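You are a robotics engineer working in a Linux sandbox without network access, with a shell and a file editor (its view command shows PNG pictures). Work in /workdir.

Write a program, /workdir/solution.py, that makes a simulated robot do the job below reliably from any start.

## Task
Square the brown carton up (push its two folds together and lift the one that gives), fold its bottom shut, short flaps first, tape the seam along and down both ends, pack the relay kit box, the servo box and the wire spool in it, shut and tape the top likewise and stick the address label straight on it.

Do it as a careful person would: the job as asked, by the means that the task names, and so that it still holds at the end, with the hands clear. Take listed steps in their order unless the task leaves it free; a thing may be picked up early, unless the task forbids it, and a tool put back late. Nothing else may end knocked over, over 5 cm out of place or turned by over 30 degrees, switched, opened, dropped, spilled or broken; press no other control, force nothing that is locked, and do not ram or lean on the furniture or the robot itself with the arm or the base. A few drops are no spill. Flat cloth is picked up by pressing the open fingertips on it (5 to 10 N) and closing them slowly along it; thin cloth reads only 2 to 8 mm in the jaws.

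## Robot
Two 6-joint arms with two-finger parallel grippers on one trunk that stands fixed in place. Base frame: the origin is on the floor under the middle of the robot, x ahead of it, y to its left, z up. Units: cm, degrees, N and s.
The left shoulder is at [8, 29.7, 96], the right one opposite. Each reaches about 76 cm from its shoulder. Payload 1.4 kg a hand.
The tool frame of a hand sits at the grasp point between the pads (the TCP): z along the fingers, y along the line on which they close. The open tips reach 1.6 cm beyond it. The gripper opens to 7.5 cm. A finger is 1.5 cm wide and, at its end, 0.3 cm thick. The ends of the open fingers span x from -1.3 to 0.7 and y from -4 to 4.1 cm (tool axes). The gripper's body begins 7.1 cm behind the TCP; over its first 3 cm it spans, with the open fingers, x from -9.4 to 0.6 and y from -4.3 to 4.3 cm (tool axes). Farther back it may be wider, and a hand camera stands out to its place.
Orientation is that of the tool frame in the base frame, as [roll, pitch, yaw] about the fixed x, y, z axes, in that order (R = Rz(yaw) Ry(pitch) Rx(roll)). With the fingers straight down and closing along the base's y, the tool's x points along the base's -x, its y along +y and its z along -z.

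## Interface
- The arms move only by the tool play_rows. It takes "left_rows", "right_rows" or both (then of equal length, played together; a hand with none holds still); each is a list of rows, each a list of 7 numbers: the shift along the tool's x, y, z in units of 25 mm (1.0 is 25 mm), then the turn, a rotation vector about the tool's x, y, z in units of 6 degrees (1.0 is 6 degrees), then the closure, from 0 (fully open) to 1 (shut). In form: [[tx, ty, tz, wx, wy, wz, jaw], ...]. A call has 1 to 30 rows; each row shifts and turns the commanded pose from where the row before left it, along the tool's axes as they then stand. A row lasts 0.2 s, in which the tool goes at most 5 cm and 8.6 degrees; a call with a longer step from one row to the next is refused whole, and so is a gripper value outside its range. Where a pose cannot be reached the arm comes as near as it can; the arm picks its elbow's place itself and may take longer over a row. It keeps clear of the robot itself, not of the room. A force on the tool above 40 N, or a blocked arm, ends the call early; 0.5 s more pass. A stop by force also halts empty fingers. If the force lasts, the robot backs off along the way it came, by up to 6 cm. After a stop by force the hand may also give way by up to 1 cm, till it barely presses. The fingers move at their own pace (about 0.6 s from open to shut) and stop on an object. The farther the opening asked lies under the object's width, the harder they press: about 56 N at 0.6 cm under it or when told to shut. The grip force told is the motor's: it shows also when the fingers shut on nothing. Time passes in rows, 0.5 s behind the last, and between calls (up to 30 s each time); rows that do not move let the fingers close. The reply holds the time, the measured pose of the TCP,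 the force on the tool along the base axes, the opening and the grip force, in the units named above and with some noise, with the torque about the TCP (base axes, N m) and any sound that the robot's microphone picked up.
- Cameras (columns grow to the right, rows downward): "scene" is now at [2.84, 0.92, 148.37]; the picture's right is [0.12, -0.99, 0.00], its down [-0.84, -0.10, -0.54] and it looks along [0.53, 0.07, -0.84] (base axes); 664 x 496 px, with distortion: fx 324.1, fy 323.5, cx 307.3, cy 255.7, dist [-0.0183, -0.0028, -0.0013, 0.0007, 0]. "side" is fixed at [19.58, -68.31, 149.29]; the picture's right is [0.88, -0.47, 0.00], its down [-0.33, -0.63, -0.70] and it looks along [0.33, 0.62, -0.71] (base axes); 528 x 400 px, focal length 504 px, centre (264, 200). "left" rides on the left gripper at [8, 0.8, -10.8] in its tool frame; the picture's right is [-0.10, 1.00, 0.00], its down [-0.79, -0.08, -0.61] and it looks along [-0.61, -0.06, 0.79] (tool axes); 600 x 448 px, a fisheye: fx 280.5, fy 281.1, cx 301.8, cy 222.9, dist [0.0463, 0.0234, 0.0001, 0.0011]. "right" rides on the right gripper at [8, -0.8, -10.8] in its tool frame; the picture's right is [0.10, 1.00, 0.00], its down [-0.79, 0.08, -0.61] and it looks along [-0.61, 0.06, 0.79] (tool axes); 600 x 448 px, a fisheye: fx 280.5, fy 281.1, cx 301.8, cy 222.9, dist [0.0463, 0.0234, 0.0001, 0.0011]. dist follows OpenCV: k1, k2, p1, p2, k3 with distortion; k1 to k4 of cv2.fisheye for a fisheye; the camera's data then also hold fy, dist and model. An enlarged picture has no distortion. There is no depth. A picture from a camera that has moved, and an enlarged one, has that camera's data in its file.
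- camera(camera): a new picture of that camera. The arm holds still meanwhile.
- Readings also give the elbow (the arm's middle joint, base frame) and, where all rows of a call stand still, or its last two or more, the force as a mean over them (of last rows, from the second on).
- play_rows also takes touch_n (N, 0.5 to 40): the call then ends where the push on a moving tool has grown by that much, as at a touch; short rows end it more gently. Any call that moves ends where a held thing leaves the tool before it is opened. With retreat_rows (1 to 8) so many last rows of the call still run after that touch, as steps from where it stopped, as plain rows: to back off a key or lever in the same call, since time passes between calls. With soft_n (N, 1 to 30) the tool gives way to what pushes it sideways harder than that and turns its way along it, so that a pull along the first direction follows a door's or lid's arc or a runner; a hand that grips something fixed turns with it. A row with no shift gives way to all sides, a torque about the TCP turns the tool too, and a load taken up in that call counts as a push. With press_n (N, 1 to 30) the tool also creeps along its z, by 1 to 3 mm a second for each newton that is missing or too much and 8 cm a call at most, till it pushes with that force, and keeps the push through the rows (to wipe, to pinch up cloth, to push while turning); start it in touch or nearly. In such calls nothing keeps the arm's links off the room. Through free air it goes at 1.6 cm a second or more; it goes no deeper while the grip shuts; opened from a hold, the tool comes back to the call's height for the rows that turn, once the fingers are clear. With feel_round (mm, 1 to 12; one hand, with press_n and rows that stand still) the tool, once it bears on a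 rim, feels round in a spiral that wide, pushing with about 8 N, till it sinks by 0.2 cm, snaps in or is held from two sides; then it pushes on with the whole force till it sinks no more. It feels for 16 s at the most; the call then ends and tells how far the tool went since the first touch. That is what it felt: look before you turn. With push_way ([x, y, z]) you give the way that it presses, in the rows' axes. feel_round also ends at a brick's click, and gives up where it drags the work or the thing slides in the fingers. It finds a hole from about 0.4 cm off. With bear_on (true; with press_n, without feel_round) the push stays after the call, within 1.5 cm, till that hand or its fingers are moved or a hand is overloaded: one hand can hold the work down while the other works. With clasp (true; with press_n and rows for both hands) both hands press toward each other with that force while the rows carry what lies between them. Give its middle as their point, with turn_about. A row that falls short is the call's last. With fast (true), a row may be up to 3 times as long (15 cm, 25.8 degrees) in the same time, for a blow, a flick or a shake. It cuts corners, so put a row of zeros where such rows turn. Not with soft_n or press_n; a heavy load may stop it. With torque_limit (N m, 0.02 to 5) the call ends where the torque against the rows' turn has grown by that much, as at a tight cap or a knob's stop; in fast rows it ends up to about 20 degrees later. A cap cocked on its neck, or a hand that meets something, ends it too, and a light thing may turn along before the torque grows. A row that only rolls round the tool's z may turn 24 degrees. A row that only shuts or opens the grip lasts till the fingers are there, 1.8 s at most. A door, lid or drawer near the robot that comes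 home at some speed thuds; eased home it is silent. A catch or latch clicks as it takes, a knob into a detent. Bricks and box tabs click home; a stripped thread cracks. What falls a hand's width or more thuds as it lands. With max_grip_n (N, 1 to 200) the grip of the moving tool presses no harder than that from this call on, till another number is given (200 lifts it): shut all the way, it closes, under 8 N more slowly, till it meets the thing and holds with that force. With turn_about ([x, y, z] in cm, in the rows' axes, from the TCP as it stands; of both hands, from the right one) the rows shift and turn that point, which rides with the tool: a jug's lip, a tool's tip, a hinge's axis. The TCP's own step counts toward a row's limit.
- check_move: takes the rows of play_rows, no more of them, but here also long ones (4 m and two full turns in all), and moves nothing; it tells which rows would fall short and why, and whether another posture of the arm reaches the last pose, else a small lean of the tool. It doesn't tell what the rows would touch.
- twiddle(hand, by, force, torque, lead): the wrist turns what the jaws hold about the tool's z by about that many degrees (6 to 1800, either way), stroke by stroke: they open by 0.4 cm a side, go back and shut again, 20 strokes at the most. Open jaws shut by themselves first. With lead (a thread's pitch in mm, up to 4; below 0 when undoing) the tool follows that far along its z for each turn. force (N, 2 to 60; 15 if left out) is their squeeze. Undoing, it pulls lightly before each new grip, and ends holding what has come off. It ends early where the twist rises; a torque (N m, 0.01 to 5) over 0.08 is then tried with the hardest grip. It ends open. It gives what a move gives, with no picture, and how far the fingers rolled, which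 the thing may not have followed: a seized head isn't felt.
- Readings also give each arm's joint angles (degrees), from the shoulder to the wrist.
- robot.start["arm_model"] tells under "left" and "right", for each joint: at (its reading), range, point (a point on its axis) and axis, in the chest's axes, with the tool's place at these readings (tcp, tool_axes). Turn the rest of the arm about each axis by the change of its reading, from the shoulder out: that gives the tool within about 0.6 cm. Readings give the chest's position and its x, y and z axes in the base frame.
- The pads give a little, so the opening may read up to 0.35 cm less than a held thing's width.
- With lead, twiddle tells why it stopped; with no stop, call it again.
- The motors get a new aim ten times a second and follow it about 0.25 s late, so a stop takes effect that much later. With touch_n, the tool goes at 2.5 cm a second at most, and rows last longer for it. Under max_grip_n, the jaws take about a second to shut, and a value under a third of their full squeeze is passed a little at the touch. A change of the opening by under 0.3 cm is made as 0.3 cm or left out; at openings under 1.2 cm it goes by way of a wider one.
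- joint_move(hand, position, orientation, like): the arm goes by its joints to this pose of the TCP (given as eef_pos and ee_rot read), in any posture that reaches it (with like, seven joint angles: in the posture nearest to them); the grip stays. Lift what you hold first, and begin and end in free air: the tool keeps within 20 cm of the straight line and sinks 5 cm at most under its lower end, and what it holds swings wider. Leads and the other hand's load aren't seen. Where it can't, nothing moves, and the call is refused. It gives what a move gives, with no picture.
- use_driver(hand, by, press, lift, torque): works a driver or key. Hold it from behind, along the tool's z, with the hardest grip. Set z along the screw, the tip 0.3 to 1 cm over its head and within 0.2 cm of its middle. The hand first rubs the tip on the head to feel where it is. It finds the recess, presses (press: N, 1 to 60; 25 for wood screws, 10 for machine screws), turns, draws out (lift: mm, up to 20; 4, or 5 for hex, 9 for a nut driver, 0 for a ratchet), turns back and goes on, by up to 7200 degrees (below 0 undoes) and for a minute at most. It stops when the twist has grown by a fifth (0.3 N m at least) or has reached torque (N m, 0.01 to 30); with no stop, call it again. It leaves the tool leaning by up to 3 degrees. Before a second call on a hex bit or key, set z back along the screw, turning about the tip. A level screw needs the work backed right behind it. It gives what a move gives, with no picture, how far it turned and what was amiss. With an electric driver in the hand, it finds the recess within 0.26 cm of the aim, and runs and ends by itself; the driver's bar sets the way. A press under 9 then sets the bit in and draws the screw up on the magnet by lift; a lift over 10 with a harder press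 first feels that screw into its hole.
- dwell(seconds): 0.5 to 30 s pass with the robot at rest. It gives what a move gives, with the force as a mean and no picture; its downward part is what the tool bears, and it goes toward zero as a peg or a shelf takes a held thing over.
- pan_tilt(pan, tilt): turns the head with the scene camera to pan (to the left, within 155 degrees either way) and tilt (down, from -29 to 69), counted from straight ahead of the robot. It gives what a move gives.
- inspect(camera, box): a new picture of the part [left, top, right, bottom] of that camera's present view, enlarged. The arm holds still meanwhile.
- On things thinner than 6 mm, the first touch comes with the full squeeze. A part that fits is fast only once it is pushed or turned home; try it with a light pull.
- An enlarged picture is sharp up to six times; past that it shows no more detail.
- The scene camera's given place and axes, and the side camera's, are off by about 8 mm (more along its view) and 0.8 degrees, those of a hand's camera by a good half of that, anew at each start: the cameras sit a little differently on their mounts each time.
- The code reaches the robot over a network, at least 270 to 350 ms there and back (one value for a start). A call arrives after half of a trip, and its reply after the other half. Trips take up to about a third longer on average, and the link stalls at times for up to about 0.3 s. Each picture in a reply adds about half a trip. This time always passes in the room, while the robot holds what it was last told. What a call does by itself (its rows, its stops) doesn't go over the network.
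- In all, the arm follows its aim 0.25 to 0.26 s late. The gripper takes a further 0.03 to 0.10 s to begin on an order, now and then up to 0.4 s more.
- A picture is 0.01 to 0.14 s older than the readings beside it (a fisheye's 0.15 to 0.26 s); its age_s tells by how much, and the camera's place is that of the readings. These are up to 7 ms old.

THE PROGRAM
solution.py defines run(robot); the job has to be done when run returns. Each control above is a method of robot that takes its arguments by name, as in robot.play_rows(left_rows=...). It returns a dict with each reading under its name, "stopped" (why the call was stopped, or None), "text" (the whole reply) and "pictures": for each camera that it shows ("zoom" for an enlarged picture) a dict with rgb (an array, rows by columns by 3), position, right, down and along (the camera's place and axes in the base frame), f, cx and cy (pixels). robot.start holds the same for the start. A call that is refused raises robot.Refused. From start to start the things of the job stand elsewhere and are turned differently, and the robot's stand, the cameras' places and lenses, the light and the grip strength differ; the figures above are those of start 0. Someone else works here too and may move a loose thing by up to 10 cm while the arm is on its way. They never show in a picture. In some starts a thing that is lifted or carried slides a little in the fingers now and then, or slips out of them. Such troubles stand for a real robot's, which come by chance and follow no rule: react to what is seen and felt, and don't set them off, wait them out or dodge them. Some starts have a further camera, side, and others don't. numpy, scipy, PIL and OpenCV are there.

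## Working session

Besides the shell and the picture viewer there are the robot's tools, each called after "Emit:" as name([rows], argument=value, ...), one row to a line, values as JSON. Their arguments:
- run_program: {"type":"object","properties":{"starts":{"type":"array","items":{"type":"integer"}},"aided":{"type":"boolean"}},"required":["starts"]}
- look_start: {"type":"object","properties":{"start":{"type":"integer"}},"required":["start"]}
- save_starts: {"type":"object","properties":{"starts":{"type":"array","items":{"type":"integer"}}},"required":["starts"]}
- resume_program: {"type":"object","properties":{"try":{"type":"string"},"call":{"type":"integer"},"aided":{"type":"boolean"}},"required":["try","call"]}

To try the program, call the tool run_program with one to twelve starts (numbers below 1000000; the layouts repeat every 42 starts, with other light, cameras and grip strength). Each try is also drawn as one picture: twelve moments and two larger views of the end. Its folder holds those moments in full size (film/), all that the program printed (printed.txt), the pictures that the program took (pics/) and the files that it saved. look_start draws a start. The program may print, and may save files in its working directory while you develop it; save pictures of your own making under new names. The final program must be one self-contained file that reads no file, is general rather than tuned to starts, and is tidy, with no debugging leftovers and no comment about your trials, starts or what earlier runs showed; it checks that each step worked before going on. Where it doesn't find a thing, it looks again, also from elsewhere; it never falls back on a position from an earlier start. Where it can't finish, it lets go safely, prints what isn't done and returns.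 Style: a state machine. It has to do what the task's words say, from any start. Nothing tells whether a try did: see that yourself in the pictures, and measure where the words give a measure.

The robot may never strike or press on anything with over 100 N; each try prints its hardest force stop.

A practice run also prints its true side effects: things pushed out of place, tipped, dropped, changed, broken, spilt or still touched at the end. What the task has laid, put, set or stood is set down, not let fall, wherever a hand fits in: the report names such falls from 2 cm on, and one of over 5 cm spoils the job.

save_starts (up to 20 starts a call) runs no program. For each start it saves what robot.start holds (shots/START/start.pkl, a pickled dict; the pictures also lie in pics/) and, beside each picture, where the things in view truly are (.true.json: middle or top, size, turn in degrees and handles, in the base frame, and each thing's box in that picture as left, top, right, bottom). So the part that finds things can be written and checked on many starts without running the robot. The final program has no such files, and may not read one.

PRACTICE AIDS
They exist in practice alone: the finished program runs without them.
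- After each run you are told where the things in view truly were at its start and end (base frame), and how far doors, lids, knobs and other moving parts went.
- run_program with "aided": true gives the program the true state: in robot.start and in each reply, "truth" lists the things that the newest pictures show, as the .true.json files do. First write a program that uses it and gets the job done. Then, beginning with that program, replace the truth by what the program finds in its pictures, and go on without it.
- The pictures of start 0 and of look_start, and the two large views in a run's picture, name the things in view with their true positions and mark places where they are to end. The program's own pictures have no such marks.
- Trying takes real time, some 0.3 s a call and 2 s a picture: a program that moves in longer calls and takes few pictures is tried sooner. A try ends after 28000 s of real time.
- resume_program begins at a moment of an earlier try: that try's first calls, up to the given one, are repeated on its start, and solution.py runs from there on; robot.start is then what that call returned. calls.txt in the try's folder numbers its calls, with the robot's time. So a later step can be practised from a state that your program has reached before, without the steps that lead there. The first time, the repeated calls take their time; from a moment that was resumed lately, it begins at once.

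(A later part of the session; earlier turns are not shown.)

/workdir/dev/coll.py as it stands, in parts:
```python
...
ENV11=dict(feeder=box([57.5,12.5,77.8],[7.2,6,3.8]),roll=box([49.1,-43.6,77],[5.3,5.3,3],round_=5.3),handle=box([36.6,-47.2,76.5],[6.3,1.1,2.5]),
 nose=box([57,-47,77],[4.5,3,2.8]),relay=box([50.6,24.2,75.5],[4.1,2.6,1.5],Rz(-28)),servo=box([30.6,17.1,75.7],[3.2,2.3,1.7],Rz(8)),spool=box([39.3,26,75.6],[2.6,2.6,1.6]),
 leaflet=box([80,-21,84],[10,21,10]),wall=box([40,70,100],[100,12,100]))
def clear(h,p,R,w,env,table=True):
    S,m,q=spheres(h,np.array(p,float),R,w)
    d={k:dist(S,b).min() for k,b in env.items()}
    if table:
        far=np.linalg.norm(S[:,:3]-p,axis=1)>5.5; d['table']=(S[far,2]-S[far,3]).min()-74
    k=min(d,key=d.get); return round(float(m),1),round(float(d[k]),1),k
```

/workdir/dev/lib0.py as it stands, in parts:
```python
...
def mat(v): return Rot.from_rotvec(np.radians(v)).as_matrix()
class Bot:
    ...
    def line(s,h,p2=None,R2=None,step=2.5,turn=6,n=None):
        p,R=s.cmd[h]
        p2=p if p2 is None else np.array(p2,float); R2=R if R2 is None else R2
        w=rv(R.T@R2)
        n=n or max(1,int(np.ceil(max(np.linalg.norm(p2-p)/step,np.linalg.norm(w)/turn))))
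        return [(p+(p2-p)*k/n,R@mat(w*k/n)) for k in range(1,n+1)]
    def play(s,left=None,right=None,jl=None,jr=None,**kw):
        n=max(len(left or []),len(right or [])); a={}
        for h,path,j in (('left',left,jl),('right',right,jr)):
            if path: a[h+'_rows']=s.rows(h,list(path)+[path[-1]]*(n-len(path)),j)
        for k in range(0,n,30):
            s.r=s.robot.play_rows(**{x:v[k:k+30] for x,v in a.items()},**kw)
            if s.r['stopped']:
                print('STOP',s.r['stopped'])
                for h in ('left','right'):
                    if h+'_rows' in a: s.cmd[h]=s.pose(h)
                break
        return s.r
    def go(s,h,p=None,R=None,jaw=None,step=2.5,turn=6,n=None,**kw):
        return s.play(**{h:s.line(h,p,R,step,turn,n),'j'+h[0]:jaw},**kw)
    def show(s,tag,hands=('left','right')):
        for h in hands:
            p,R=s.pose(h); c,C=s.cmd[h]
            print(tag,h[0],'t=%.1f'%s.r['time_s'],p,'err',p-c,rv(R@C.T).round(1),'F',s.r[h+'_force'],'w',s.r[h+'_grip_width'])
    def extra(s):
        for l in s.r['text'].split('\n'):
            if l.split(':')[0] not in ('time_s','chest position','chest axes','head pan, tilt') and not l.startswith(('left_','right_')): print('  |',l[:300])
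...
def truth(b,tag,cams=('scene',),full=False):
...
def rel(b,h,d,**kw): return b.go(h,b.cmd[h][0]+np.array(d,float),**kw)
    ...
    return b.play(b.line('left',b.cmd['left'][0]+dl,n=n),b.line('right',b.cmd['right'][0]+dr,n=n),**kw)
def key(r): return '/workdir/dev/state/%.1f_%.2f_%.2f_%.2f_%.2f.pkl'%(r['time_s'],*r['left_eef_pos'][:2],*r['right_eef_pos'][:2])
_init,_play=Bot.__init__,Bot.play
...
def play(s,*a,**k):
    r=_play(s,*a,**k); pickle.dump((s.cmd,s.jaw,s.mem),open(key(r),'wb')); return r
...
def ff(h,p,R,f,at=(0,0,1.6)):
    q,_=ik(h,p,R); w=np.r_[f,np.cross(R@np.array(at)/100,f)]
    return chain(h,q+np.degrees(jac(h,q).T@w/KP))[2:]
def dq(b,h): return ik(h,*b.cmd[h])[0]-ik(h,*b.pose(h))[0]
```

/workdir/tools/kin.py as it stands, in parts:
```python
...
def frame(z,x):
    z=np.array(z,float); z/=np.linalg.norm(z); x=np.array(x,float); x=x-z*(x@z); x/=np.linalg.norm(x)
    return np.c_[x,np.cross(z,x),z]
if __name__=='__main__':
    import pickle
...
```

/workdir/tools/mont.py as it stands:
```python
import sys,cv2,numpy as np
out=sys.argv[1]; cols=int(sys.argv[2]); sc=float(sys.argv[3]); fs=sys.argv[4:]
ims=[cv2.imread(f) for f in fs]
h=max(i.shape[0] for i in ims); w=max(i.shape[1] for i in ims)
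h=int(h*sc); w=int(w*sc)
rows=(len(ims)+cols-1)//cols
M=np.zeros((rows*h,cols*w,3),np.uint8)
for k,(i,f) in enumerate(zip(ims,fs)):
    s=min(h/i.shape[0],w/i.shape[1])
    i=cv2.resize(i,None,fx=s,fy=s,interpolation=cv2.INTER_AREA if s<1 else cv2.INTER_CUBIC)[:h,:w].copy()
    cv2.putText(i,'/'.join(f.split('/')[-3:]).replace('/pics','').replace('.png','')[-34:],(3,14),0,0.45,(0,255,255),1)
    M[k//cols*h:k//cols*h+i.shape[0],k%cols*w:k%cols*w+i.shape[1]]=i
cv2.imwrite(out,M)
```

Emit:
resume_program(try="010_start11", call=12, aided=true)

```text
start 11: the program ran to its end; ended at 36 s after 11 calls; force stops 0; side effects: post carton is still touched; post carton back is still touched; post carton left is still touched; picture: runs/013_start11/film.png
truly, at the start (base frame, cm): brown carton middle [44.5, -8.5, 74.2], turned -90.0 degrees; relay kit box middle [50.6, 24.2, 75.5], turned -28.0 degrees; brown carton inside top [40.0, -8.5, 81.8], turned -90.0 degrees; servo box middle [30.6, 17.1, 75.7], turned 8.0 degrees; wire spool middle [39.3, 26.0, 75.6], turned 77.0 degrees; address label middle [55.5, 12.5, 81.5], turned -90.0 degrees; brown carton left bottom flap middle [36.0, -5.5, 74.8], turned to 0.0 degrees (shut 90.0, open 0.0); brown carton front bottom flap middle [35.6, -8.5, 74.2], turned to 0.0 degrees (shut 90.0, open 0.0); brown carton left wall middle [44.5, -5.5, 74.8], turned to 2.0 degrees (shut 90.0, open 0.0); brown carton back bottom flap middle [35.6, -23.5, 75.1], turned to 0.0 degrees (shut 90.0, open 0.0); brown carton right bottom flap middle [36.0, -26.5, 74.4], turned to -0.0 degrees (shut 90.0, open 0.0); brown carton back wall middle [44.5, -23.5, 75.1], turned to 178.0 degrees (shut 90.0, open 0.0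); brown carton left top flap middle [53.0, -5.5, 74.8], turned to 0.0 degrees (shut 90.0, open 0.0); brown carton right wall middle [44.5, -26.5, 74.4], turned to 2.0 degrees (shut 90.0, open 0.0); brown carton front top flap middle [53.4, -8.5, 74.2], turned to 0.0 degrees (shut 90.0, open 0.0); label feeder middle [58.1, 12.5, 77.7], turned -90.0 degrees
truly, at the end (base frame, cm): brown carton middle [44.6, -8.2, 74.3], turned -90.0 degrees; relay kit box middle [50.6, 24.2, 75.5], turned -28.0 degrees; brown carton inside top [40.2, -8.3, 81.9], turned -90.0 degrees; servo box middle [30.6, 17.1, 75.7], turned 8.0 degrees; wire spool middle [39.3, 26.0, 75.6], turned 77.0 degrees; address label middle [55.5, 12.5, 81.5], turned -90.0 degrees; brown carton left wall middle [44.6, -5.2, 74.9], turned to 2.0 degrees (shut 90.0, open 0.0); brown carton right wall middle [44.6, -26.2, 74.4], turned to 2.0 degrees (shut 90.0, open 0.0); brown carton back wall middle [44.6, -23.2, 75.0], turned to 178.0 degrees (shut 90.0, open 0.0); brown carton right bottom flap middle [36.1, -26.2, 74.4], turned to -0.0 degrees (shut 90.0, open 0.0); red tape gun middle [45.9, -45.1, 76.9], turned 2.0 degrees; brown carton left bottom flap middle [36.1, -5.2, 74.9], turned to 0.0 degrees (shut 90.0, open 0.0); brown carton left top flap middle [53.1, -5.2, 74.9], turned to 0.0 degrees (shut 90.0, open 0.0); brown carton right top flap middle [53.1, -26.2, 74.4], turned to -0.0 degrees (shut 90.0, open 0.0); brown carton back bottom flap middle [35.7, -23.2, 75.0], turned to 0.0 degrees (shut 90.0, open 0.0); brown carton front bottom flap middle [35.7, -8.2, 74.3], turned to 0.0 degrees (shut 90.0, open 0.0)
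truly, parts that move: brown carton left bottom flap turns from 90 (shut) to 0 (open) degrees: 0 at the start, 0 to 0 on the way, 0 at the end; brown carton front bottom flap turns from 90 (shut) to 0 (open) degrees: 0 at the start, 0 to 0 on the way, 0 at the end; brown carton left wall turns from 90 (shut) to 0 (open) degrees: 2 at the start, 2 to 2 on the way, 2 at the end; brown carton back bottom flap turns from 90 (shut) to 0 (open) degrees: 0 at the start, 0 to 0 on the way, 0 at the end; brown carton right bottom flap turns from 90 (shut) to 0 (open) degrees: -0 at the start, -0 to -0 on the way, -0 at the end; brown carton back wall turns from 90 (shut) to 0 (open) degrees: 178 at the start, 178 to 178 on the way, 178 at the end; brown carton left top flap turns from 90 (shut) to 0 (open) degrees: 0 at the start, 0 to 0 on the way, 0 at the end; brown carton right wall turns from 90 (shut) to 0 (open) degrees: 2 at the start, 2 to 2 on the way, 2 at the end
NO SAVED STATE
set l t=22.8 [43.55  2.94 76.41] err [ 0.15 -0.06 -0.34] [ 0.6 -0.2 -0.3] F [4.0, -3.9, -3.9] w 0.0
set r t=22.8 [ 43.52 -35.2   76.11] err [ 0.12 -0.3  -0.24] [-0.6  0.6 -1. ] F [0.3, 1.1, -4.2] w 0.0
4 (array([43.47,  2.23, 76.66]), array([-1.47, -2.  ,  1.52]), [-3.1, 6.8, 0.7]) (array([ 43.28, -34.36,  76.07]), array([ 0.19, -3.16,  0.74]), [0.8, -6.2, -2.2])
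8 (array([43.45,  2.11, 76.68]), array([-3.23, -4.55,  2.15]), [1.4, 8.9, 0.9]) (array([ 43.33, -34.24,  76.22]), array([ 1.72, -6.11,  1.22]), [-0.2, -6.1, 1.1])
12 (array([43.52,  1.98, 76.82]), array([-4.87, -6.72,  2.86]), [2.7, 8.7, 0.1]) (array([ 43.51, -34.06,  76.49]), array([ 2.87, -8.37,  1.87]), [3.5, -11.0, -1.6])
15 (array([43.52,  1.86, 76.87]), array([-6.3 , -8.35,  3.3 ]), [-2.0, 15.2, 0.2]) (array([ 43.57, -33.94,  76.51]), array([  3.6 , -10.29,   2.39]), [-4.1, -11.0, 3.9])
18 (array([43.49,  1.76, 76.92]), array([ -7.66, -10.16,   3.74]), [0.0, 16.8, 1.5]) (array([ 43.52, -33.84,  76.46]), array([  4.4 , -12.39,   2.76]), [-1.9, -13.5, 4.0])
21 (array([43.51,  1.68, 76.95]), array([ -9.16, -11.74,   4.22]), [-4.6, 21.7, 3.6]) (array([ 43.5 , -33.73,  76.44]), array([  5.12, -14.51,   3.27]), [-1.2, -18.1, 4.9])
24 (array([43.5 ,  1.58, 76.95]), array([-10.53, -13.53,   4.67]), [-7.7, 26.1, 8.7]) (array([ 43.49, -33.64,  76.44]), array([  5.72, -16.51,   3.71]), [-1.0, -22.2, 6.5])
27 (array([43.49,  1.44, 77.  ]), array([-11.9 , -15.22,   5.29]), [-3.1, 29.3, 7.1]) (array([ 43.46, -33.55,  76.39]), array([  6.77, -18.66,   4.18]), [0.2, -24.4, 6.6])
in t=35  lw:2 rw:2 bw:178 rbf:-0 lbf:0 ltf:0 rtf:-0 bbf:0 fbf:0 C [44.6, -8.2, 74.3] yaw -90.0 tilt 1
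```

```bash
cd /workdir && cat >> dev/lib0.py <<'E'
def edge_ori(d,tilt,lean):
    # straight edge faces the carton (d=+1: +y); tilt>0: ramp ; lean>0: fingers point forward
    return mat([0,-lean,0])@mat([d*tilt,0,0])@frame([0,0,-1],[0,d,0])
E
cat > solution.py <<'E'
import sys; sys.path.insert(0,'/workdir/dev')
from lib0 import *
from coll import *
def run(robot):
    b=Bot(robot)
    robot.pan_tilt(pan=-15,tilt=58)
    TIP=np.array([.7,0,1.4]); H=(('left',-1),('right',1))
    def pose(d,tip,tilt):
        R=edge_ori(d,tilt,25); return np.array(tip)-R@TIP,R
    tip={'left':np.array([44.7,3.2,76.]),'right':np.array([44.7,-35.2,76.])}
    b.play(*[b.line(h,*pose(d,tip[h]+[0,0,8],10),4,8) for h,d in H],1,1)
    b.play(*[b.line(h,*pose(d,tip[h],10),1.5) for h,d in H])
    for h,d in H:
        rel(b,h,[0,0,-3.5],step=.25,touch_n=6); b.show('touch',[h])
        p,R=b.pose(h); tip[h][2]=(p+R@TIP)[2]+.15
    tip['left'][1]=2.0; tip['right'][1]=-34.1
    b.play(*[b.line(h,*pose(d,tip[h]+[0,-d,.2],10),n=2) for h,d in H])
    def step(F,tl,tr,lift):
        b.play(*[b.line(h,*ff(h,*pose(d,tip[h]+[0,0,lift*(d>0)],t),[0,d*F,0]),n=3) for (h,d),t in zip(H,(tl,tr))])
        T=[b.pose(h)[0]+b.pose(h)[1]@TIP for h,d in H]
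        print(F,tl,tr,*T,'gap %.2f'%(T[0][1]-T[1][1]),b.r['left_force'],b.r['right_force'])
        return b.r['stopped'] or T[0][1]-T[1][1]<34.3
    seq=[(3,10,10,0),(8,10,10,0),(8,10,10,.8)]+[(8,t,t,.8) for t in (6,2,-2,-6)]+[(14,t,t,.8) for t in (-6,-2,2,6)]
    for s in seq:
        if step(*s): break
    truth(b,'in',('scene',))
    for h,d in H: robot.inspect(camera=h,box=[220,120,380,240])
if __name__=='__main__':
    for h,d,y in (('left',-1,2.),('right',1,-34.1)):
        for t in (10,-6):
            R=edge_ori(d,t,25); print(clear(h,np.array([44.7,y,74.3])-R@[.7,0,1.4],R,0,ENV11))
E
python3 solution.py
```

```text
(-0.9, 2.7, 'table')
(-9.2, 4.1, 'table')
(48.2, -0.7, 'roll')
(40.0, 1.2, 'roll')
```

```bash
cd /workdir && python3 - <<'E'
import re
s=open('dev/lib0.py').read()
s=s.replace("@frame([0,0,-1],[0,d,0])","@frame([0,0,-1],[-.6 if d<0 else .3,d,0])")
open('dev/lib0.py','w').write(s)
s=open('solution.py').read()
s=s.replace(",10)",",7)").replace("(3,10,10,0),(8,10,10,0),(8,10,10,.8)","(3,7,7,0),(8,7,7,0),(8,7,7,.8)").replace("(6,2,-2,-6)","(3,0,-3,-6)").replace("(10,-6)","(7,-6)")
open('solution.py','w').write(s)
E
python3 solution.py
```

```text
(29.6, 1.5, 'feeder')
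(23.1, 3.0, 'feeder')
(30.3, 0.9, 'roll')
(23.5, 2.1, 'roll')
```

Emit:
run_program(starts=[11], aided=true)

```text
start 11: the program ran to its end; ended at 20 s after 12 calls; force stops 0; side effects: none; picture: runs/014_start11/film.png
truly, at the start (base frame, cm): brown carton middle [44.5, -8.5, 74.2], turned -90.0 degrees; relay kit box middle [50.6, 24.2, 75.5], turned -28.0 degrees; brown carton inside top [40.0, -8.5, 81.8], turned -90.0 degrees; servo box middle [30.6, 17.1, 75.7], turned 8.0 degrees; wire spool middle [39.3, 26.0, 75.6], turned 77.0 degrees; address label middle [55.5, 12.5, 81.5], turned -90.0 degrees; brown carton left bottom flap middle [36.0, -5.5, 74.8], turned to 0.0 degrees (shut 90.0, open 0.0); brown carton front bottom flap middle [35.6, -8.5, 74.2], turned to 0.0 degrees (shut 90.0, open 0.0); brown carton left wall middle [44.5, -5.5, 74.8], turned to 2.0 degrees (shut 90.0, open 0.0); brown carton back bottom flap middle [35.6, -23.5, 75.1], turned to 0.0 degrees (shut 90.0, open 0.0); brown carton right bottom flap middle [36.0, -26.5, 74.4], turned to -0.0 degrees (shut 90.0, open 0.0); brown carton back wall middle [44.5, -23.5, 75.1], turned to 178.0 degrees (shut 90.0, open 0.0); brown carton left top flap middle [53.0, -5.5, 74.8], turned to 0.0 degrees (shut 90.0, open 0.0); brown carton right wall middle [44.5, -26.5, 74.4], turned to 2.0 degrees (shut 90.0, open 0.0); brown carton front top flap middle [53.4, -8.5, 74.2], turned to 0.0 degrees (shut 90.0, open 0.0); label feeder middle [58.1, 12.5, 77.7], turned -90.0 degrees
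truly, at the end (base frame, cm): brown carton middle [44.6, -6.8, 74.2], turned -91.0 degrees; relay kit box middle [50.6, 24.2, 75.5], turned -28.0 degrees; brown carton inside top [40.1, -6.8, 81.8], turned -91.0 degrees; servo box middle [30.6, 17.1, 75.7], turned 8.0 degrees; wire spool middle [39.3, 26.0, 75.6], turned 77.0 degrees; address label middle [55.5, 12.5, 81.5], turned -90.0 degrees; brown carton left wall middle [44.6, -3.8, 74.8], turned to 2.0 degrees (shut 90.0, open 0.0); brown carton right wall middle [44.4, -24.9, 74.4], turned to 2.0 degrees (shut 90.0, open 0.0); brown carton left bottom flap middle [36.1, -3.7, 74.8], turned to 0.0 degrees (shut 90.0, open 0.0); brown carton left top flap middle [53.1, -3.9, 74.8], turned to 0.0 degrees (shut 90.0, open 0.0); brown carton back wall middle [44.4, -21.8, 75.1], turned to 178.0 degrees (shut 90.0, open 0.0); brown carton right bottom flap middle [35.9, -24.7, 74.4], turned to -0.0 degrees (shut 90.0, open 0.0); brown carton front bottom flap middle [35.7, -6.7, 74.2], turned to 0.0 degrees (shut 90.0, open 0.0); brown carton front top flap middle [53.5, -7.0, 74.2], turned to 0.0 degrees (shut 90.0, open 0.0); red tape gun middle [45.9, -45.1, 76.9], turned 2.0 degrees; brown carton right top flap middle [52.9, -24.9, 74.4], turned to -0.0 degrees (shut 90.0, open 0.0)
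truly, parts that move: brown carton left bottom flap turns from 90 (shut) to 0 (open) degrees: 0 at the start, 0 to 0 on the way, 0 at the end; brown carton front bottom flap turns from 90 (shut) to 0 (open) degrees: 0 at the start, 0 to 0 on the way, 0 at the end; brown carton left wall turns from 90 (shut) to 0 (open) degrees: 2 at the start, 2 to 2 on the way, 2 at the end; brown carton back bottom flap turns from 90 (shut) to 0 (open) degrees: 0 at the start, 0 to 0 on the way, 0 at the end; brown carton right bottom flap turns from 90 (shut) to 0 (open) degrees: -0 at the start, -0 to -0 on the way, -0 at the end; brown carton back wall turns from 90 (shut) to 0 (open) degrees: 178 at the start, 178 to 178 on the way, 178 at the end; brown carton left top flap turns from 90 (shut) to 0 (open) degrees: 0 at the start, 0 to 0 on the way, 0 at the end; brown carton right wall turns from 90 (shut) to 0 (open) degrees: 2 at the start, 2 to 2 on the way, 2 at the end
STOP stopped in row 8 (left hand): the force on the tool changed by as much as was asked; the commanded pose now lies on the row's line, as far along as the tool got
touch l t=10.0 [44.29  3.9  76.19] err [0. 0. 0.] [0. 0. 0.] F [-5.1, 2.9, 3.2] w 0.0
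STOP stopped in row 8 (right hand): the force on the tool changed by as much as was asked; the commanded pose now lies on the row's line, as far along as the tool got
touch r t=12.5 [ 43.69 -35.99  75.74] err [0. 0. 0.] [0. 0. 0.] F [1.4, -3.6, 2.4] w 0.0
3 7 7 [44.76  1.25 75.48] [ 44.42 -33.68  74.68] gap 34.93 [-6.5, 6.0, 3.6] [0.3, -3.9, -1.1]
8 7 7 [44.89  0.87 75.72] [ 44.41 -33.49  74.71] gap 34.35 [-3.1, 7.0, 3.8] [1.0, -5.0, 0.8]
8 7 7 [45.06 -0.56 76.44] [ 44.01 -32.02  75.79] gap 31.46 [-1.3, 1.5, 0.2] [2.9, -1.9, -4.4]
in t=18  lw:2 rw:2 lbf:0 ltf:0 bw:178 rbf:-0 fbf:0 ftf:0 rtf:-0 C [44.6, -6.8, 74.2] yaw -91.0 tilt 0
```

```bash
cd /workdir && python3 tools/mont.py view/m.png 3 1 $(ls runs/014_start11/pics/*.png | grep -v /000_)
```

```text
(no output)
```

View /workdir/view/m.png

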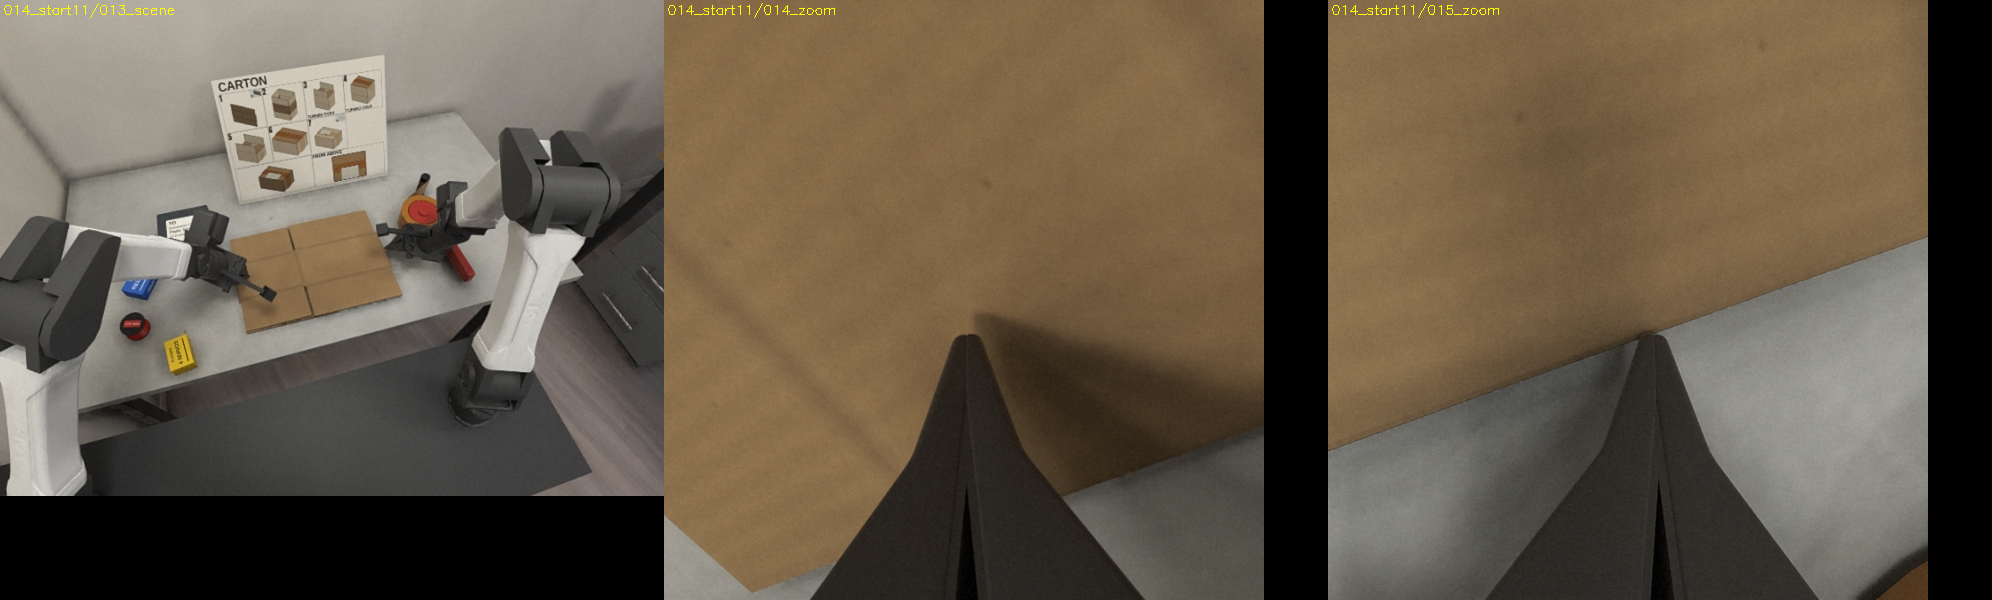

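```bash
cd /workdir && cat >> dev/lib0.py <<'E'
def feel(b,h,d,N=4,n=8,**kw):
    R=b.cmd[h][1]
    r=b.go(h,n=n,press_n=N,push_way=[float(v) for v in R.T@np.array(d,float)],**kw); b.extra(); return r
E
cat > solution.py <<'E'
import sys; sys.path.insert(0,'/workdir/dev')
from lib0 import *
from coll import *
def run(robot):
    b=Bot(robot)
    TIP=np.array([.7,0,1.4]); H=(('left',-1),('right',1))
    def pose(d,tip,tilt):
        R=edge_ori(d,tilt,25); return np.array(tip)-R@TIP,R
    tip={'left':np.array([44.7,3.2,76.]),'right':np.array([44.7,-35.2,76.])}
    def tp(h): return b.pose(h)[0]+b.pose(h)[1]@TIP
    for h,d in H:
        feel(b,h,[0,0,-1]); b.show('touch',[h]); tip[h][2]=tp(h)[2]
        b.cmd[h]=b.pose(h)
        b.go(h,n=1); b.show('after',[h])
    tip['left']=tp('left'); z0=tip['right'][2]
    for y in (-34.5,-33.8,-33.2):
        tip['right'][1:]=y,z0+.2
        b.go('right',*pose(1,tip['right'],7),n=2); print(tp('left'),tp('right'),dq(b,'right'))
    tip['right'][1]=tp('right')[1]
    def step(F,tl,tr,lift):
        b.play(*[b.line(h,*ff(h,*pose(d,tip[h]+[0,0,lift*(d>0)],t),[0,d*F,-6*(d<0)]),n=3) for (h,d),t in zip(H,(tl,tr))])
        T=[tp(h) for h,d in H]
        print(F,tl,tr,*T,'gap %.2f'%(T[0][1]-T[1][1]),b.r['left_force'],b.r['right_force'])
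        return b.r['stopped'] or T[0][1]-T[1][1]<34.
    seq=[(3,7,7,0),(8,7,7,0),(8,7,7,.8)]+[(8,t,t,.8) for t in (3,0,-3,-6)]+[(14,t,t,.8) for t in (-6,-2,2,6)]
    for s in seq:
        if step(*s): break
    truth(b,'in',('scene',))
E
head -5 runs/014_start11/calls.txt
```

```text
1 1.5 s pan_tilt
2 5.2 s play_rows
3 7.4 s play_rows
4 10.0 s play_rows
5 12.5 s play_rows
```

Emit:
resume_program(try="014_start11", call=3, aided=true)

```text
start 11: the program ran to its end; ended at 22 s after 10 calls; force stops 1, the hardest at 40 N; side effects: none; picture: runs/015_start11/film.png
truly, at the start (base frame, cm): brown carton middle [44.5, -8.5, 74.2], turned -90.0 degrees; relay kit box middle [50.6, 24.2, 75.5], turned -28.0 degrees; brown carton inside top [40.0, -8.5, 81.8], turned -90.0 degrees; servo box middle [30.6, 17.1, 75.7], turned 8.0 degrees; wire spool middle [39.3, 26.0, 75.6], turned 77.0 degrees; address label middle [55.5, 12.5, 81.5], turned -90.0 degrees; brown carton left bottom flap middle [36.0, -5.5, 74.8], turned to 0.0 degrees (shut 90.0, open 0.0); brown carton front bottom flap middle [35.6, -8.5, 74.2], turned to 0.0 degrees (shut 90.0, open 0.0); brown carton left wall middle [44.5, -5.5, 74.8], turned to 2.0 degrees (shut 90.0, open 0.0); brown carton back bottom flap middle [35.6, -23.5, 75.1], turned to 0.0 degrees (shut 90.0, open 0.0); brown carton right bottom flap middle [36.0, -26.5, 74.4], turned to -0.0 degrees (shut 90.0, open 0.0); brown carton back wall middle [44.5, -23.5, 75.1], turned to 178.0 degrees (shut 90.0, open 0.0); brown carton left top flap middle [53.0, -5.5, 74.8], turned to 0.0 degrees (shut 90.0, open 0.0); brown carton right wall middle [44.5, -26.5, 74.4], turned to 2.0 degrees (shut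 90.0, open 0.0); brown carton front top flap middle [53.4, -8.5, 74.2], turned to 0.0 degrees (shut 90.0, open 0.0); label feeder middle [58.1, 12.5, 77.7], turned -90.0 degrees
truly, at the end (base frame, cm): brown carton middle [44.5, -8.3, 74.2], turned -91.0 degrees; relay kit box middle [50.6, 24.2, 75.5], turned -28.0 degrees; brown carton inside top [40.1, -8.3, 81.8], turned -91.0 degrees; servo box middle [30.6, 17.1, 75.7], turned 8.0 degrees; wire spool middle [39.3, 26.0, 75.6], turned 77.0 degrees; address label middle [55.5, 12.5, 81.5], turned -90.0 degrees; brown carton right wall middle [44.4, -26.4, 74.4], turned to 2.0 degrees (shut 90.0, open 0.0); brown carton left wall middle [44.6, -5.3, 74.8], turned to 2.0 degrees (shut 90.0, open 0.0); red tape gun middle [45.9, -45.1, 76.9], turned 2.0 degrees; brown carton back wall middle [44.4, -23.3, 75.1], turned to 178.0 degrees (shut 90.0, open 0.0); brown carton right bottom flap middle [35.9, -26.3, 74.4], turned to -0.0 degrees (shut 90.0, open 0.0); brown carton left bottom flap middle [36.1, -5.3, 74.8], turned to 0.0 degrees (shut 90.0, open 0.0); brown carton right top flap middle [52.9, -26.4, 74.4], turned to -0.0 degrees (shut 90.0, open 0.0); brown carton left top flap middle [53.1, -5.4, 74.8], turned to 0.0 degrees (shut 90.0, open 0.0); brown carton back bottom flap middle [35.5, -23.3, 75.1], turned to 0.0 degrees (shut 90.0, open 0.0); brown carton back top flap middle [53.3, -23.4, 75.1], turned to 0.0 degrees (shut 90.0, open 0.0)
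truly, parts that move: brown carton left bottom flap turns from 90 (shut) to 0 (open) degrees: 0 at the start, 0 to 0 on the way, 0 at the end; brown carton front bottom flap turns from 90 (shut) to 0 (open) degrees: 0 at the start, 0 to 0 on the way, 0 at the end; brown carton left wall turns from 90 (shut) to 0 (open) degrees: 2 at the start, 2 to 2 on the way, 2 at the end; brown carton back bottom flap turns from 90 (shut) to 0 (open) degrees: 0 at the start, 0 to 0 on the way, 0 at the end; brown carton right bottom flap turns from 90 (shut) to 0 (open) degrees: -0 at the start, -0 to -0 on the way, -0 at the end; brown carton back wall turns from 90 (shut) to 0 (open) degrees: 178 at the start, 178 to 178 on the way, 178 at the end; brown carton left top flap turns from 90 (shut) to 0 (open) degrees: 0 at the start, 0 to 0 on the way, 0 at the end; brown carton right wall turns from 90 (shut) to 0 (open) degrees: 2 at the start, 2 to 2 on the way, 2 at the end
NO SAVED STATE
  | left joints allow a turn about the tool's z of: [210.0, -30.0]
touch l t=9.9 [44.18  3.87 76.06] err [ 0.04 -0.09 -1.39] [-0.4 -0.1 -0. ] F [-6.8, 4.1, 12.9] w 0.0
after l t=11.0 [44.18  3.87 76.07] err [0.   0.   0.01] [0. 0. 0.] F [-7.1, 4.4, 13.1] w 0.0
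  | right joints allow a turn about the tool's z of: [30.0, -210.0]
touch r t=13.5 [ 43.8  -35.99  75.62] err [ 0.19 -0.01 -1.47] [ 0.2 -0.5  0.1] F [-7.0, -1.0, 16.8] w 0.0
after r t=14.6 [ 43.8  -35.99  75.63] err [0.   0.   0.01] [0. 0. 0.] F [-7.3, -0.7, 16.2] w 0.0
[44.4   3.07 74.72] [ 44.56 -35.01  74.55] [ 0.54 -0.12  0.09 -0.13 -0.59  0.56]
[44.4   3.06 74.72] [ 44.58 -34.88  74.45] [ 0.76  0.01  0.29 -0.4  -1.97  0.6 ]
[44.41  3.06 74.71] [ 44.59 -34.78  74.39] [ 0.88  0.21  0.14 -0.15 -3.28  0.47]
3 7 7 [44.22  2.91 74.59] [ 44.58 -34.99  74.52] gap 37.90 [-2.2, 6.8, 20.7] [-10.8, -2.6, 12.3]
STOP stopped in row 3 (right hand): the force on the tool passed its limit at 40 N (the readings are from after the stop); the commanded pose is now the measured one
8 7 7 [44.26  2.86 74.84] [ 44.73 -34.37  74.71] gap 37.23 [-0.5, 2.7, 5.5] [0.2, -0.3, -1.4]
in t=22  rw:2 lw:2 bw:178 rbf:-0 lbf:0 rtf:-0 ltf:0 bbf:0 btf:0 C [44.5, -8.3, 74.2] yaw -91.0 tilt 0
```

```bash
cd /workdir && cat >> dev/lib0.py <<'E'
def touch(b,h,d,dist,N=8,step=.3):
    p0,R=b.cmd[h]; d=np.array(d,float)
    r=b.go(h,p0+d*dist,step=step,touch_n=N)
    if r['stopped'] and 'on the row' in r['stopped']: b.cmd[h]=(p0+d*((b.pose(h)[0]-p0)@d),R)
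    pickle.dump((b.cmd,b.jaw,b.mem),open(key(r),'wb'))
    return r
E
sed -i "s/print('STOP',s.r\['stopped'\])/print('STOP',s.r['stopped'][:90])/" dev/lib0.py
cat > solution.py <<'E'
import sys; sys.path.insert(0,'/workdir/dev')
from lib0 import *
from coll import *
def run(robot):
    b=Bot(robot)
    TIP=np.array([.7,0,1.4]); H=(('left',-1),('right',1))
    def pose(d,tip,tilt):
        R=edge_ori(d,tilt,25); return np.array(tip)-R@TIP,R
    tip={'left':np.array([44.7,3.2,76.]),'right':np.array([44.7,-35.2,76.])}
    def tp(h): return b.pose(h)[0]+b.pose(h)[1]@TIP
    for h,d in H:
        b.cmd[h]=pose(d,tip[h],7)
        touch(b,h,[0,0,-1],2.7,12); b.show('touch',[h]); tip[h][2]=tp(h)[2]
    tip['left']=tp('left'); z0=tip['right'][2]; dz=.55
    for y in (-35,-34.2,-33.4,-32.8):
        tip['right'][1:]=y,z0+dz
        b.go('right',*pose(1,tip['right'],7),n=2); print(tp('left'),tp('right'),dq(b,'right'))
        dz+=.6*(z0+.3-tp('right')[2])
    tip['right'][1]=tp('right')[1]
    def step(F,tl,tr,lift):
        b.play(*[b.line(h,*ff(h,*pose(d,tip[h]+[0,0,lift*(d>0)],t),[0,d*F,-4*(d<0)]),n=3) for (h,d),t in zip(H,(tl,tr))])
        T=[tp(h) for h,d in H]
        print(F,tl,tr,*T,'gap %.2f'%(T[0][1]-T[1][1]),b.r['left_force'],b.r['right_force'])
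        return b.r['stopped'] or T[0][1]-T[1][1]<34.
    seq=[(4,7,7,0),(8,7,7,0),(8,7,7,.8)]+[(8,t,t,.8) for t in (3,0,-3,-6)]+[(14,t,t,.8) for t in (-6,-2,2,6)]
    for s in seq:
        if step(*s): break
    truth(b,'in',('scene',))
E
```

```text
(no output)
```

Emit:
resume_program(try="014_start11", call=3, aided=true)

```text
start 11: the program ran to its end; ended at 35 s after 18 calls; force stops 0; side effects: post carton is still touched; post carton right is still touched; post carton left is still touched; picture: runs/016_start11/film.png
truly, at the start (base frame, cm): brown carton middle [44.5, -8.5, 74.2], turned -90.0 degrees; relay kit box middle [50.6, 24.2, 75.5], turned -28.0 degrees; brown carton inside top [40.0, -8.5, 81.8], turned -90.0 degrees; servo box middle [30.6, 17.1, 75.7], turned 8.0 degrees; wire spool middle [39.3, 26.0, 75.6], turned 77.0 degrees; address label middle [55.5, 12.5, 81.5], turned -90.0 degrees; brown carton left bottom flap middle [36.0, -5.5, 74.8], turned to 0.0 degrees (shut 90.0, open 0.0); brown carton front bottom flap middle [35.6, -8.5, 74.2], turned to 0.0 degrees (shut 90.0, open 0.0); brown carton left wall middle [44.5, -5.5, 74.8], turned to 2.0 degrees (shut 90.0, open 0.0); brown carton back bottom flap middle [35.6, -23.5, 75.1], turned to 0.0 degrees (shut 90.0, open 0.0); brown carton right bottom flap middle [36.0, -26.5, 74.4], turned to -0.0 degrees (shut 90.0, open 0.0); brown carton back wall middle [44.5, -23.5, 75.1], turned to 178.0 degrees (shut 90.0, open 0.0); brown carton left top flap middle [53.0, -5.5, 74.8], turned to 0.0 degrees (shut 90.0, open 0.0); brown carton right wall middle [44.5, -26.5, 74.4], turned to 2.0 degrees (shut 90.0, open 0.0); brown carton front top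 flap middle [53.4, -8.5, 74.2], turned to 0.0 degrees (shut 90.0, open 0.0); label feeder middle [58.1, 12.5, 77.7], turned -90.0 degrees
truly, at the end (base frame, cm): brown carton middle [44.1, -7.1, 74.5], turned -89.0 degrees; relay kit box middle [50.6, 24.2, 75.5], turned -28.0 degrees; brown carton inside top [39.7, -6.9, 82.2], turned -89.0 degrees; servo box middle [30.6, 17.1, 75.7], turned 8.0 degrees; wire spool middle [39.3, 26.0, 75.6], turned 77.0 degrees; address label middle [55.5, 12.5, 81.5], turned -90.0 degrees; brown carton left wall middle [44.1, -4.0, 75.0], turned to 2.1 degrees (shut 90.0, open 0.0); brown carton right wall middle [44.5, -25.1, 75.3], turned to 2.1 degrees (shut 90.0, open 0.0); brown carton back wall middle [44.4, -22.0, 75.8], turned to 177.9 degrees (shut 90.0, open 0.0); brown carton left bottom flap middle [35.6, -4.2, 75.1], turned to 0.0 degrees (shut 90.0, open 0.0); brown carton right bottom flap middle [36.0, -25.2, 75.3], turned to -0.0 degrees (shut 90.0, open 0.0); red tape gun middle [45.9, -45.1, 76.9], turned 2.0 degrees; brown carton left top flap middle [52.6, -3.9, 75.0], turned to 0.0 degrees (shut 90.0, open 0.0); brown carton right top flap middle [53.0, -24.9, 75.3], turned to -0.0 degrees (shut 90.0, open 0.0); brown carton back bottom flap middle [35.5, -22.2, 75.8], turned to 0.0 degrees (shut 90.0, open 0.0); brown carton front bottom flap middle [35.2, -7.2, 74.5], turned to -0.0 degrees (shut 90.0, open 0.0)
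truly, parts that move: brown carton left bottom flap turns from 90 (shut) to 0 (open) degrees: 0 at the start, 0 to 0 on the way, 0 at the end; brown carton front bottom flap turns from 90 (shut) to 0 (open) degrees: 0 at the start, 0 to 0 on the way, -0 at the end; brown carton left wall turns from 90 (shut) to 0 (open) degrees: 2 at the start, 2 to 2.1 on the way, 2.1 at the end; brown carton back bottom flap turns from 90 (shut) to 0 (open) degrees: 0 at the start, 0 to 0 on the way, 0 at the end; brown carton right bottom flap turns from 90 (shut) to 0 (open) degrees: -0 at the start, -0 to -0 on the way, -0 at the end; brown carton back wall turns from 90 (shut) to 0 (open) degrees: 178 at the start, 177.9 to 178 on the way, 177.9 at the end; brown carton left top flap turns from 90 (shut) to 0 (open) degrees: 0 at the start, 0 to 0 on the way, 0 at the end; brown carton right wall turns from 90 (shut) to 0 (open) degrees: 2 at the start, 2 to 2.1 on the way, 2.1 at the end
NO SAVED STATE
STOP stopped in row 9 (left hand): the force on the tool changed by as much as was asked; the c
touch l t=10.1 [44.13  3.77 76.18] err [-0.34 -0.2   0.  ] [-0.7  0.9 -0.7] F [-0.3, 1.0, 4.1] w 0.0
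STOP stopped in row 9 (right hand): the force on the tool changed by as much as was asked; the 
touch r t=12.7 [ 43.7  -36.01  75.73] err [-0.26  0.03  0.  ] [0.3 0.7 0.3] F [-5.8, 1.7, 5.4] w 0.0
[44.38  3.05 74.88] [ 44.46 -34.98  75.  ] [ 0.18 -0.24  0.02 -0.3   0.19  0.78]
[44.38  3.06 74.88] [ 44.25 -34.06  74.94] [ 0.16 -0.14  0.11 -1.13  0.29  0.98]
[44.38  3.06 74.88] [ 44.27 -33.3   74.86] [ 0.05 -0.19  0.09 -0.98 -0.04  0.87]
[44.38  3.06 74.88] [ 44.3  -32.72  74.85] [ 0.04 -0.32  0.12 -0.86 -0.06  0.77]
4 7 7 [44.22  2.82 74.86] [ 44.16 -32.09  74.98] gap 34.90 [3.2, 3.5, 5.1] [3.1, -4.1, -3.7]
8 7 7 [44.21  2.69 74.91] [ 44.1  -31.93  75.  ] gap 34.62 [-2.2, 9.6, 4.8] [-0.3, -5.4, -3.4]
8 7 7 [44.17  2.62 74.93] [ 44.25 -31.96  75.76] gap 34.59 [-1.1, 7.5, 3.7] [2.2, -6.8, -4.9]
8 3 3 [43.75  2.5  74.89] [ 44.06 -31.94  75.78] gap 34.43 [-5.5, 10.8, 3.1] [4.5, -9.7, -4.1]
8 0 0 [43.72  2.46 74.86] [ 44.07 -31.96  75.73] gap 34.43 [-5.6, 11.7, 3.0] [4.6, -8.4, -5.2]
8 -3 -3 [43.68  2.43 74.87] [ 44.05 -31.96  75.66] gap 34.39 [-5.0, 11.9, 3.2] [4.1, -7.9, -4.0]
8 -6 -6 [43.67  2.37 74.85] [ 44.19 -32.    75.71] gap 34.37 [-5.7, 11.7, 1.4] [4.5, -8.9, -3.9]
14 -6 -6 [43.64  2.2  74.91] [ 44.15 -31.83  75.72] gap 34.03 [0.1, 10.8, 0.5] [1.8, -12.0, -3.1]
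14 -2 -2 [43.66  2.25 74.92] [ 44.22 -31.86  75.93] gap 34.11 [3.8, 6.1, 2.9] [-2.2, -7.5, 2.9]
14 2 2 [43.66  2.26 74.95] [ 44.24 -31.91  75.89] gap 34.16 [3.7, 6.6, 4.6] [-2.2, -7.4, 2.8]
14 6 6 [43.65  2.33 74.97] [ 44.28 -31.91  75.96] gap 34.23 [3.5, 8.1, 5.7] [-3.3, -6.5, 2.6]
in t=35  lw:2 rw:2 bw:178 lbf:0 rbf:-0 ltf:0 rtf:-0 bbf:0 fbf:-0 C [44.1, -7.1, 74.5] yaw -89.0 tilt 2
```

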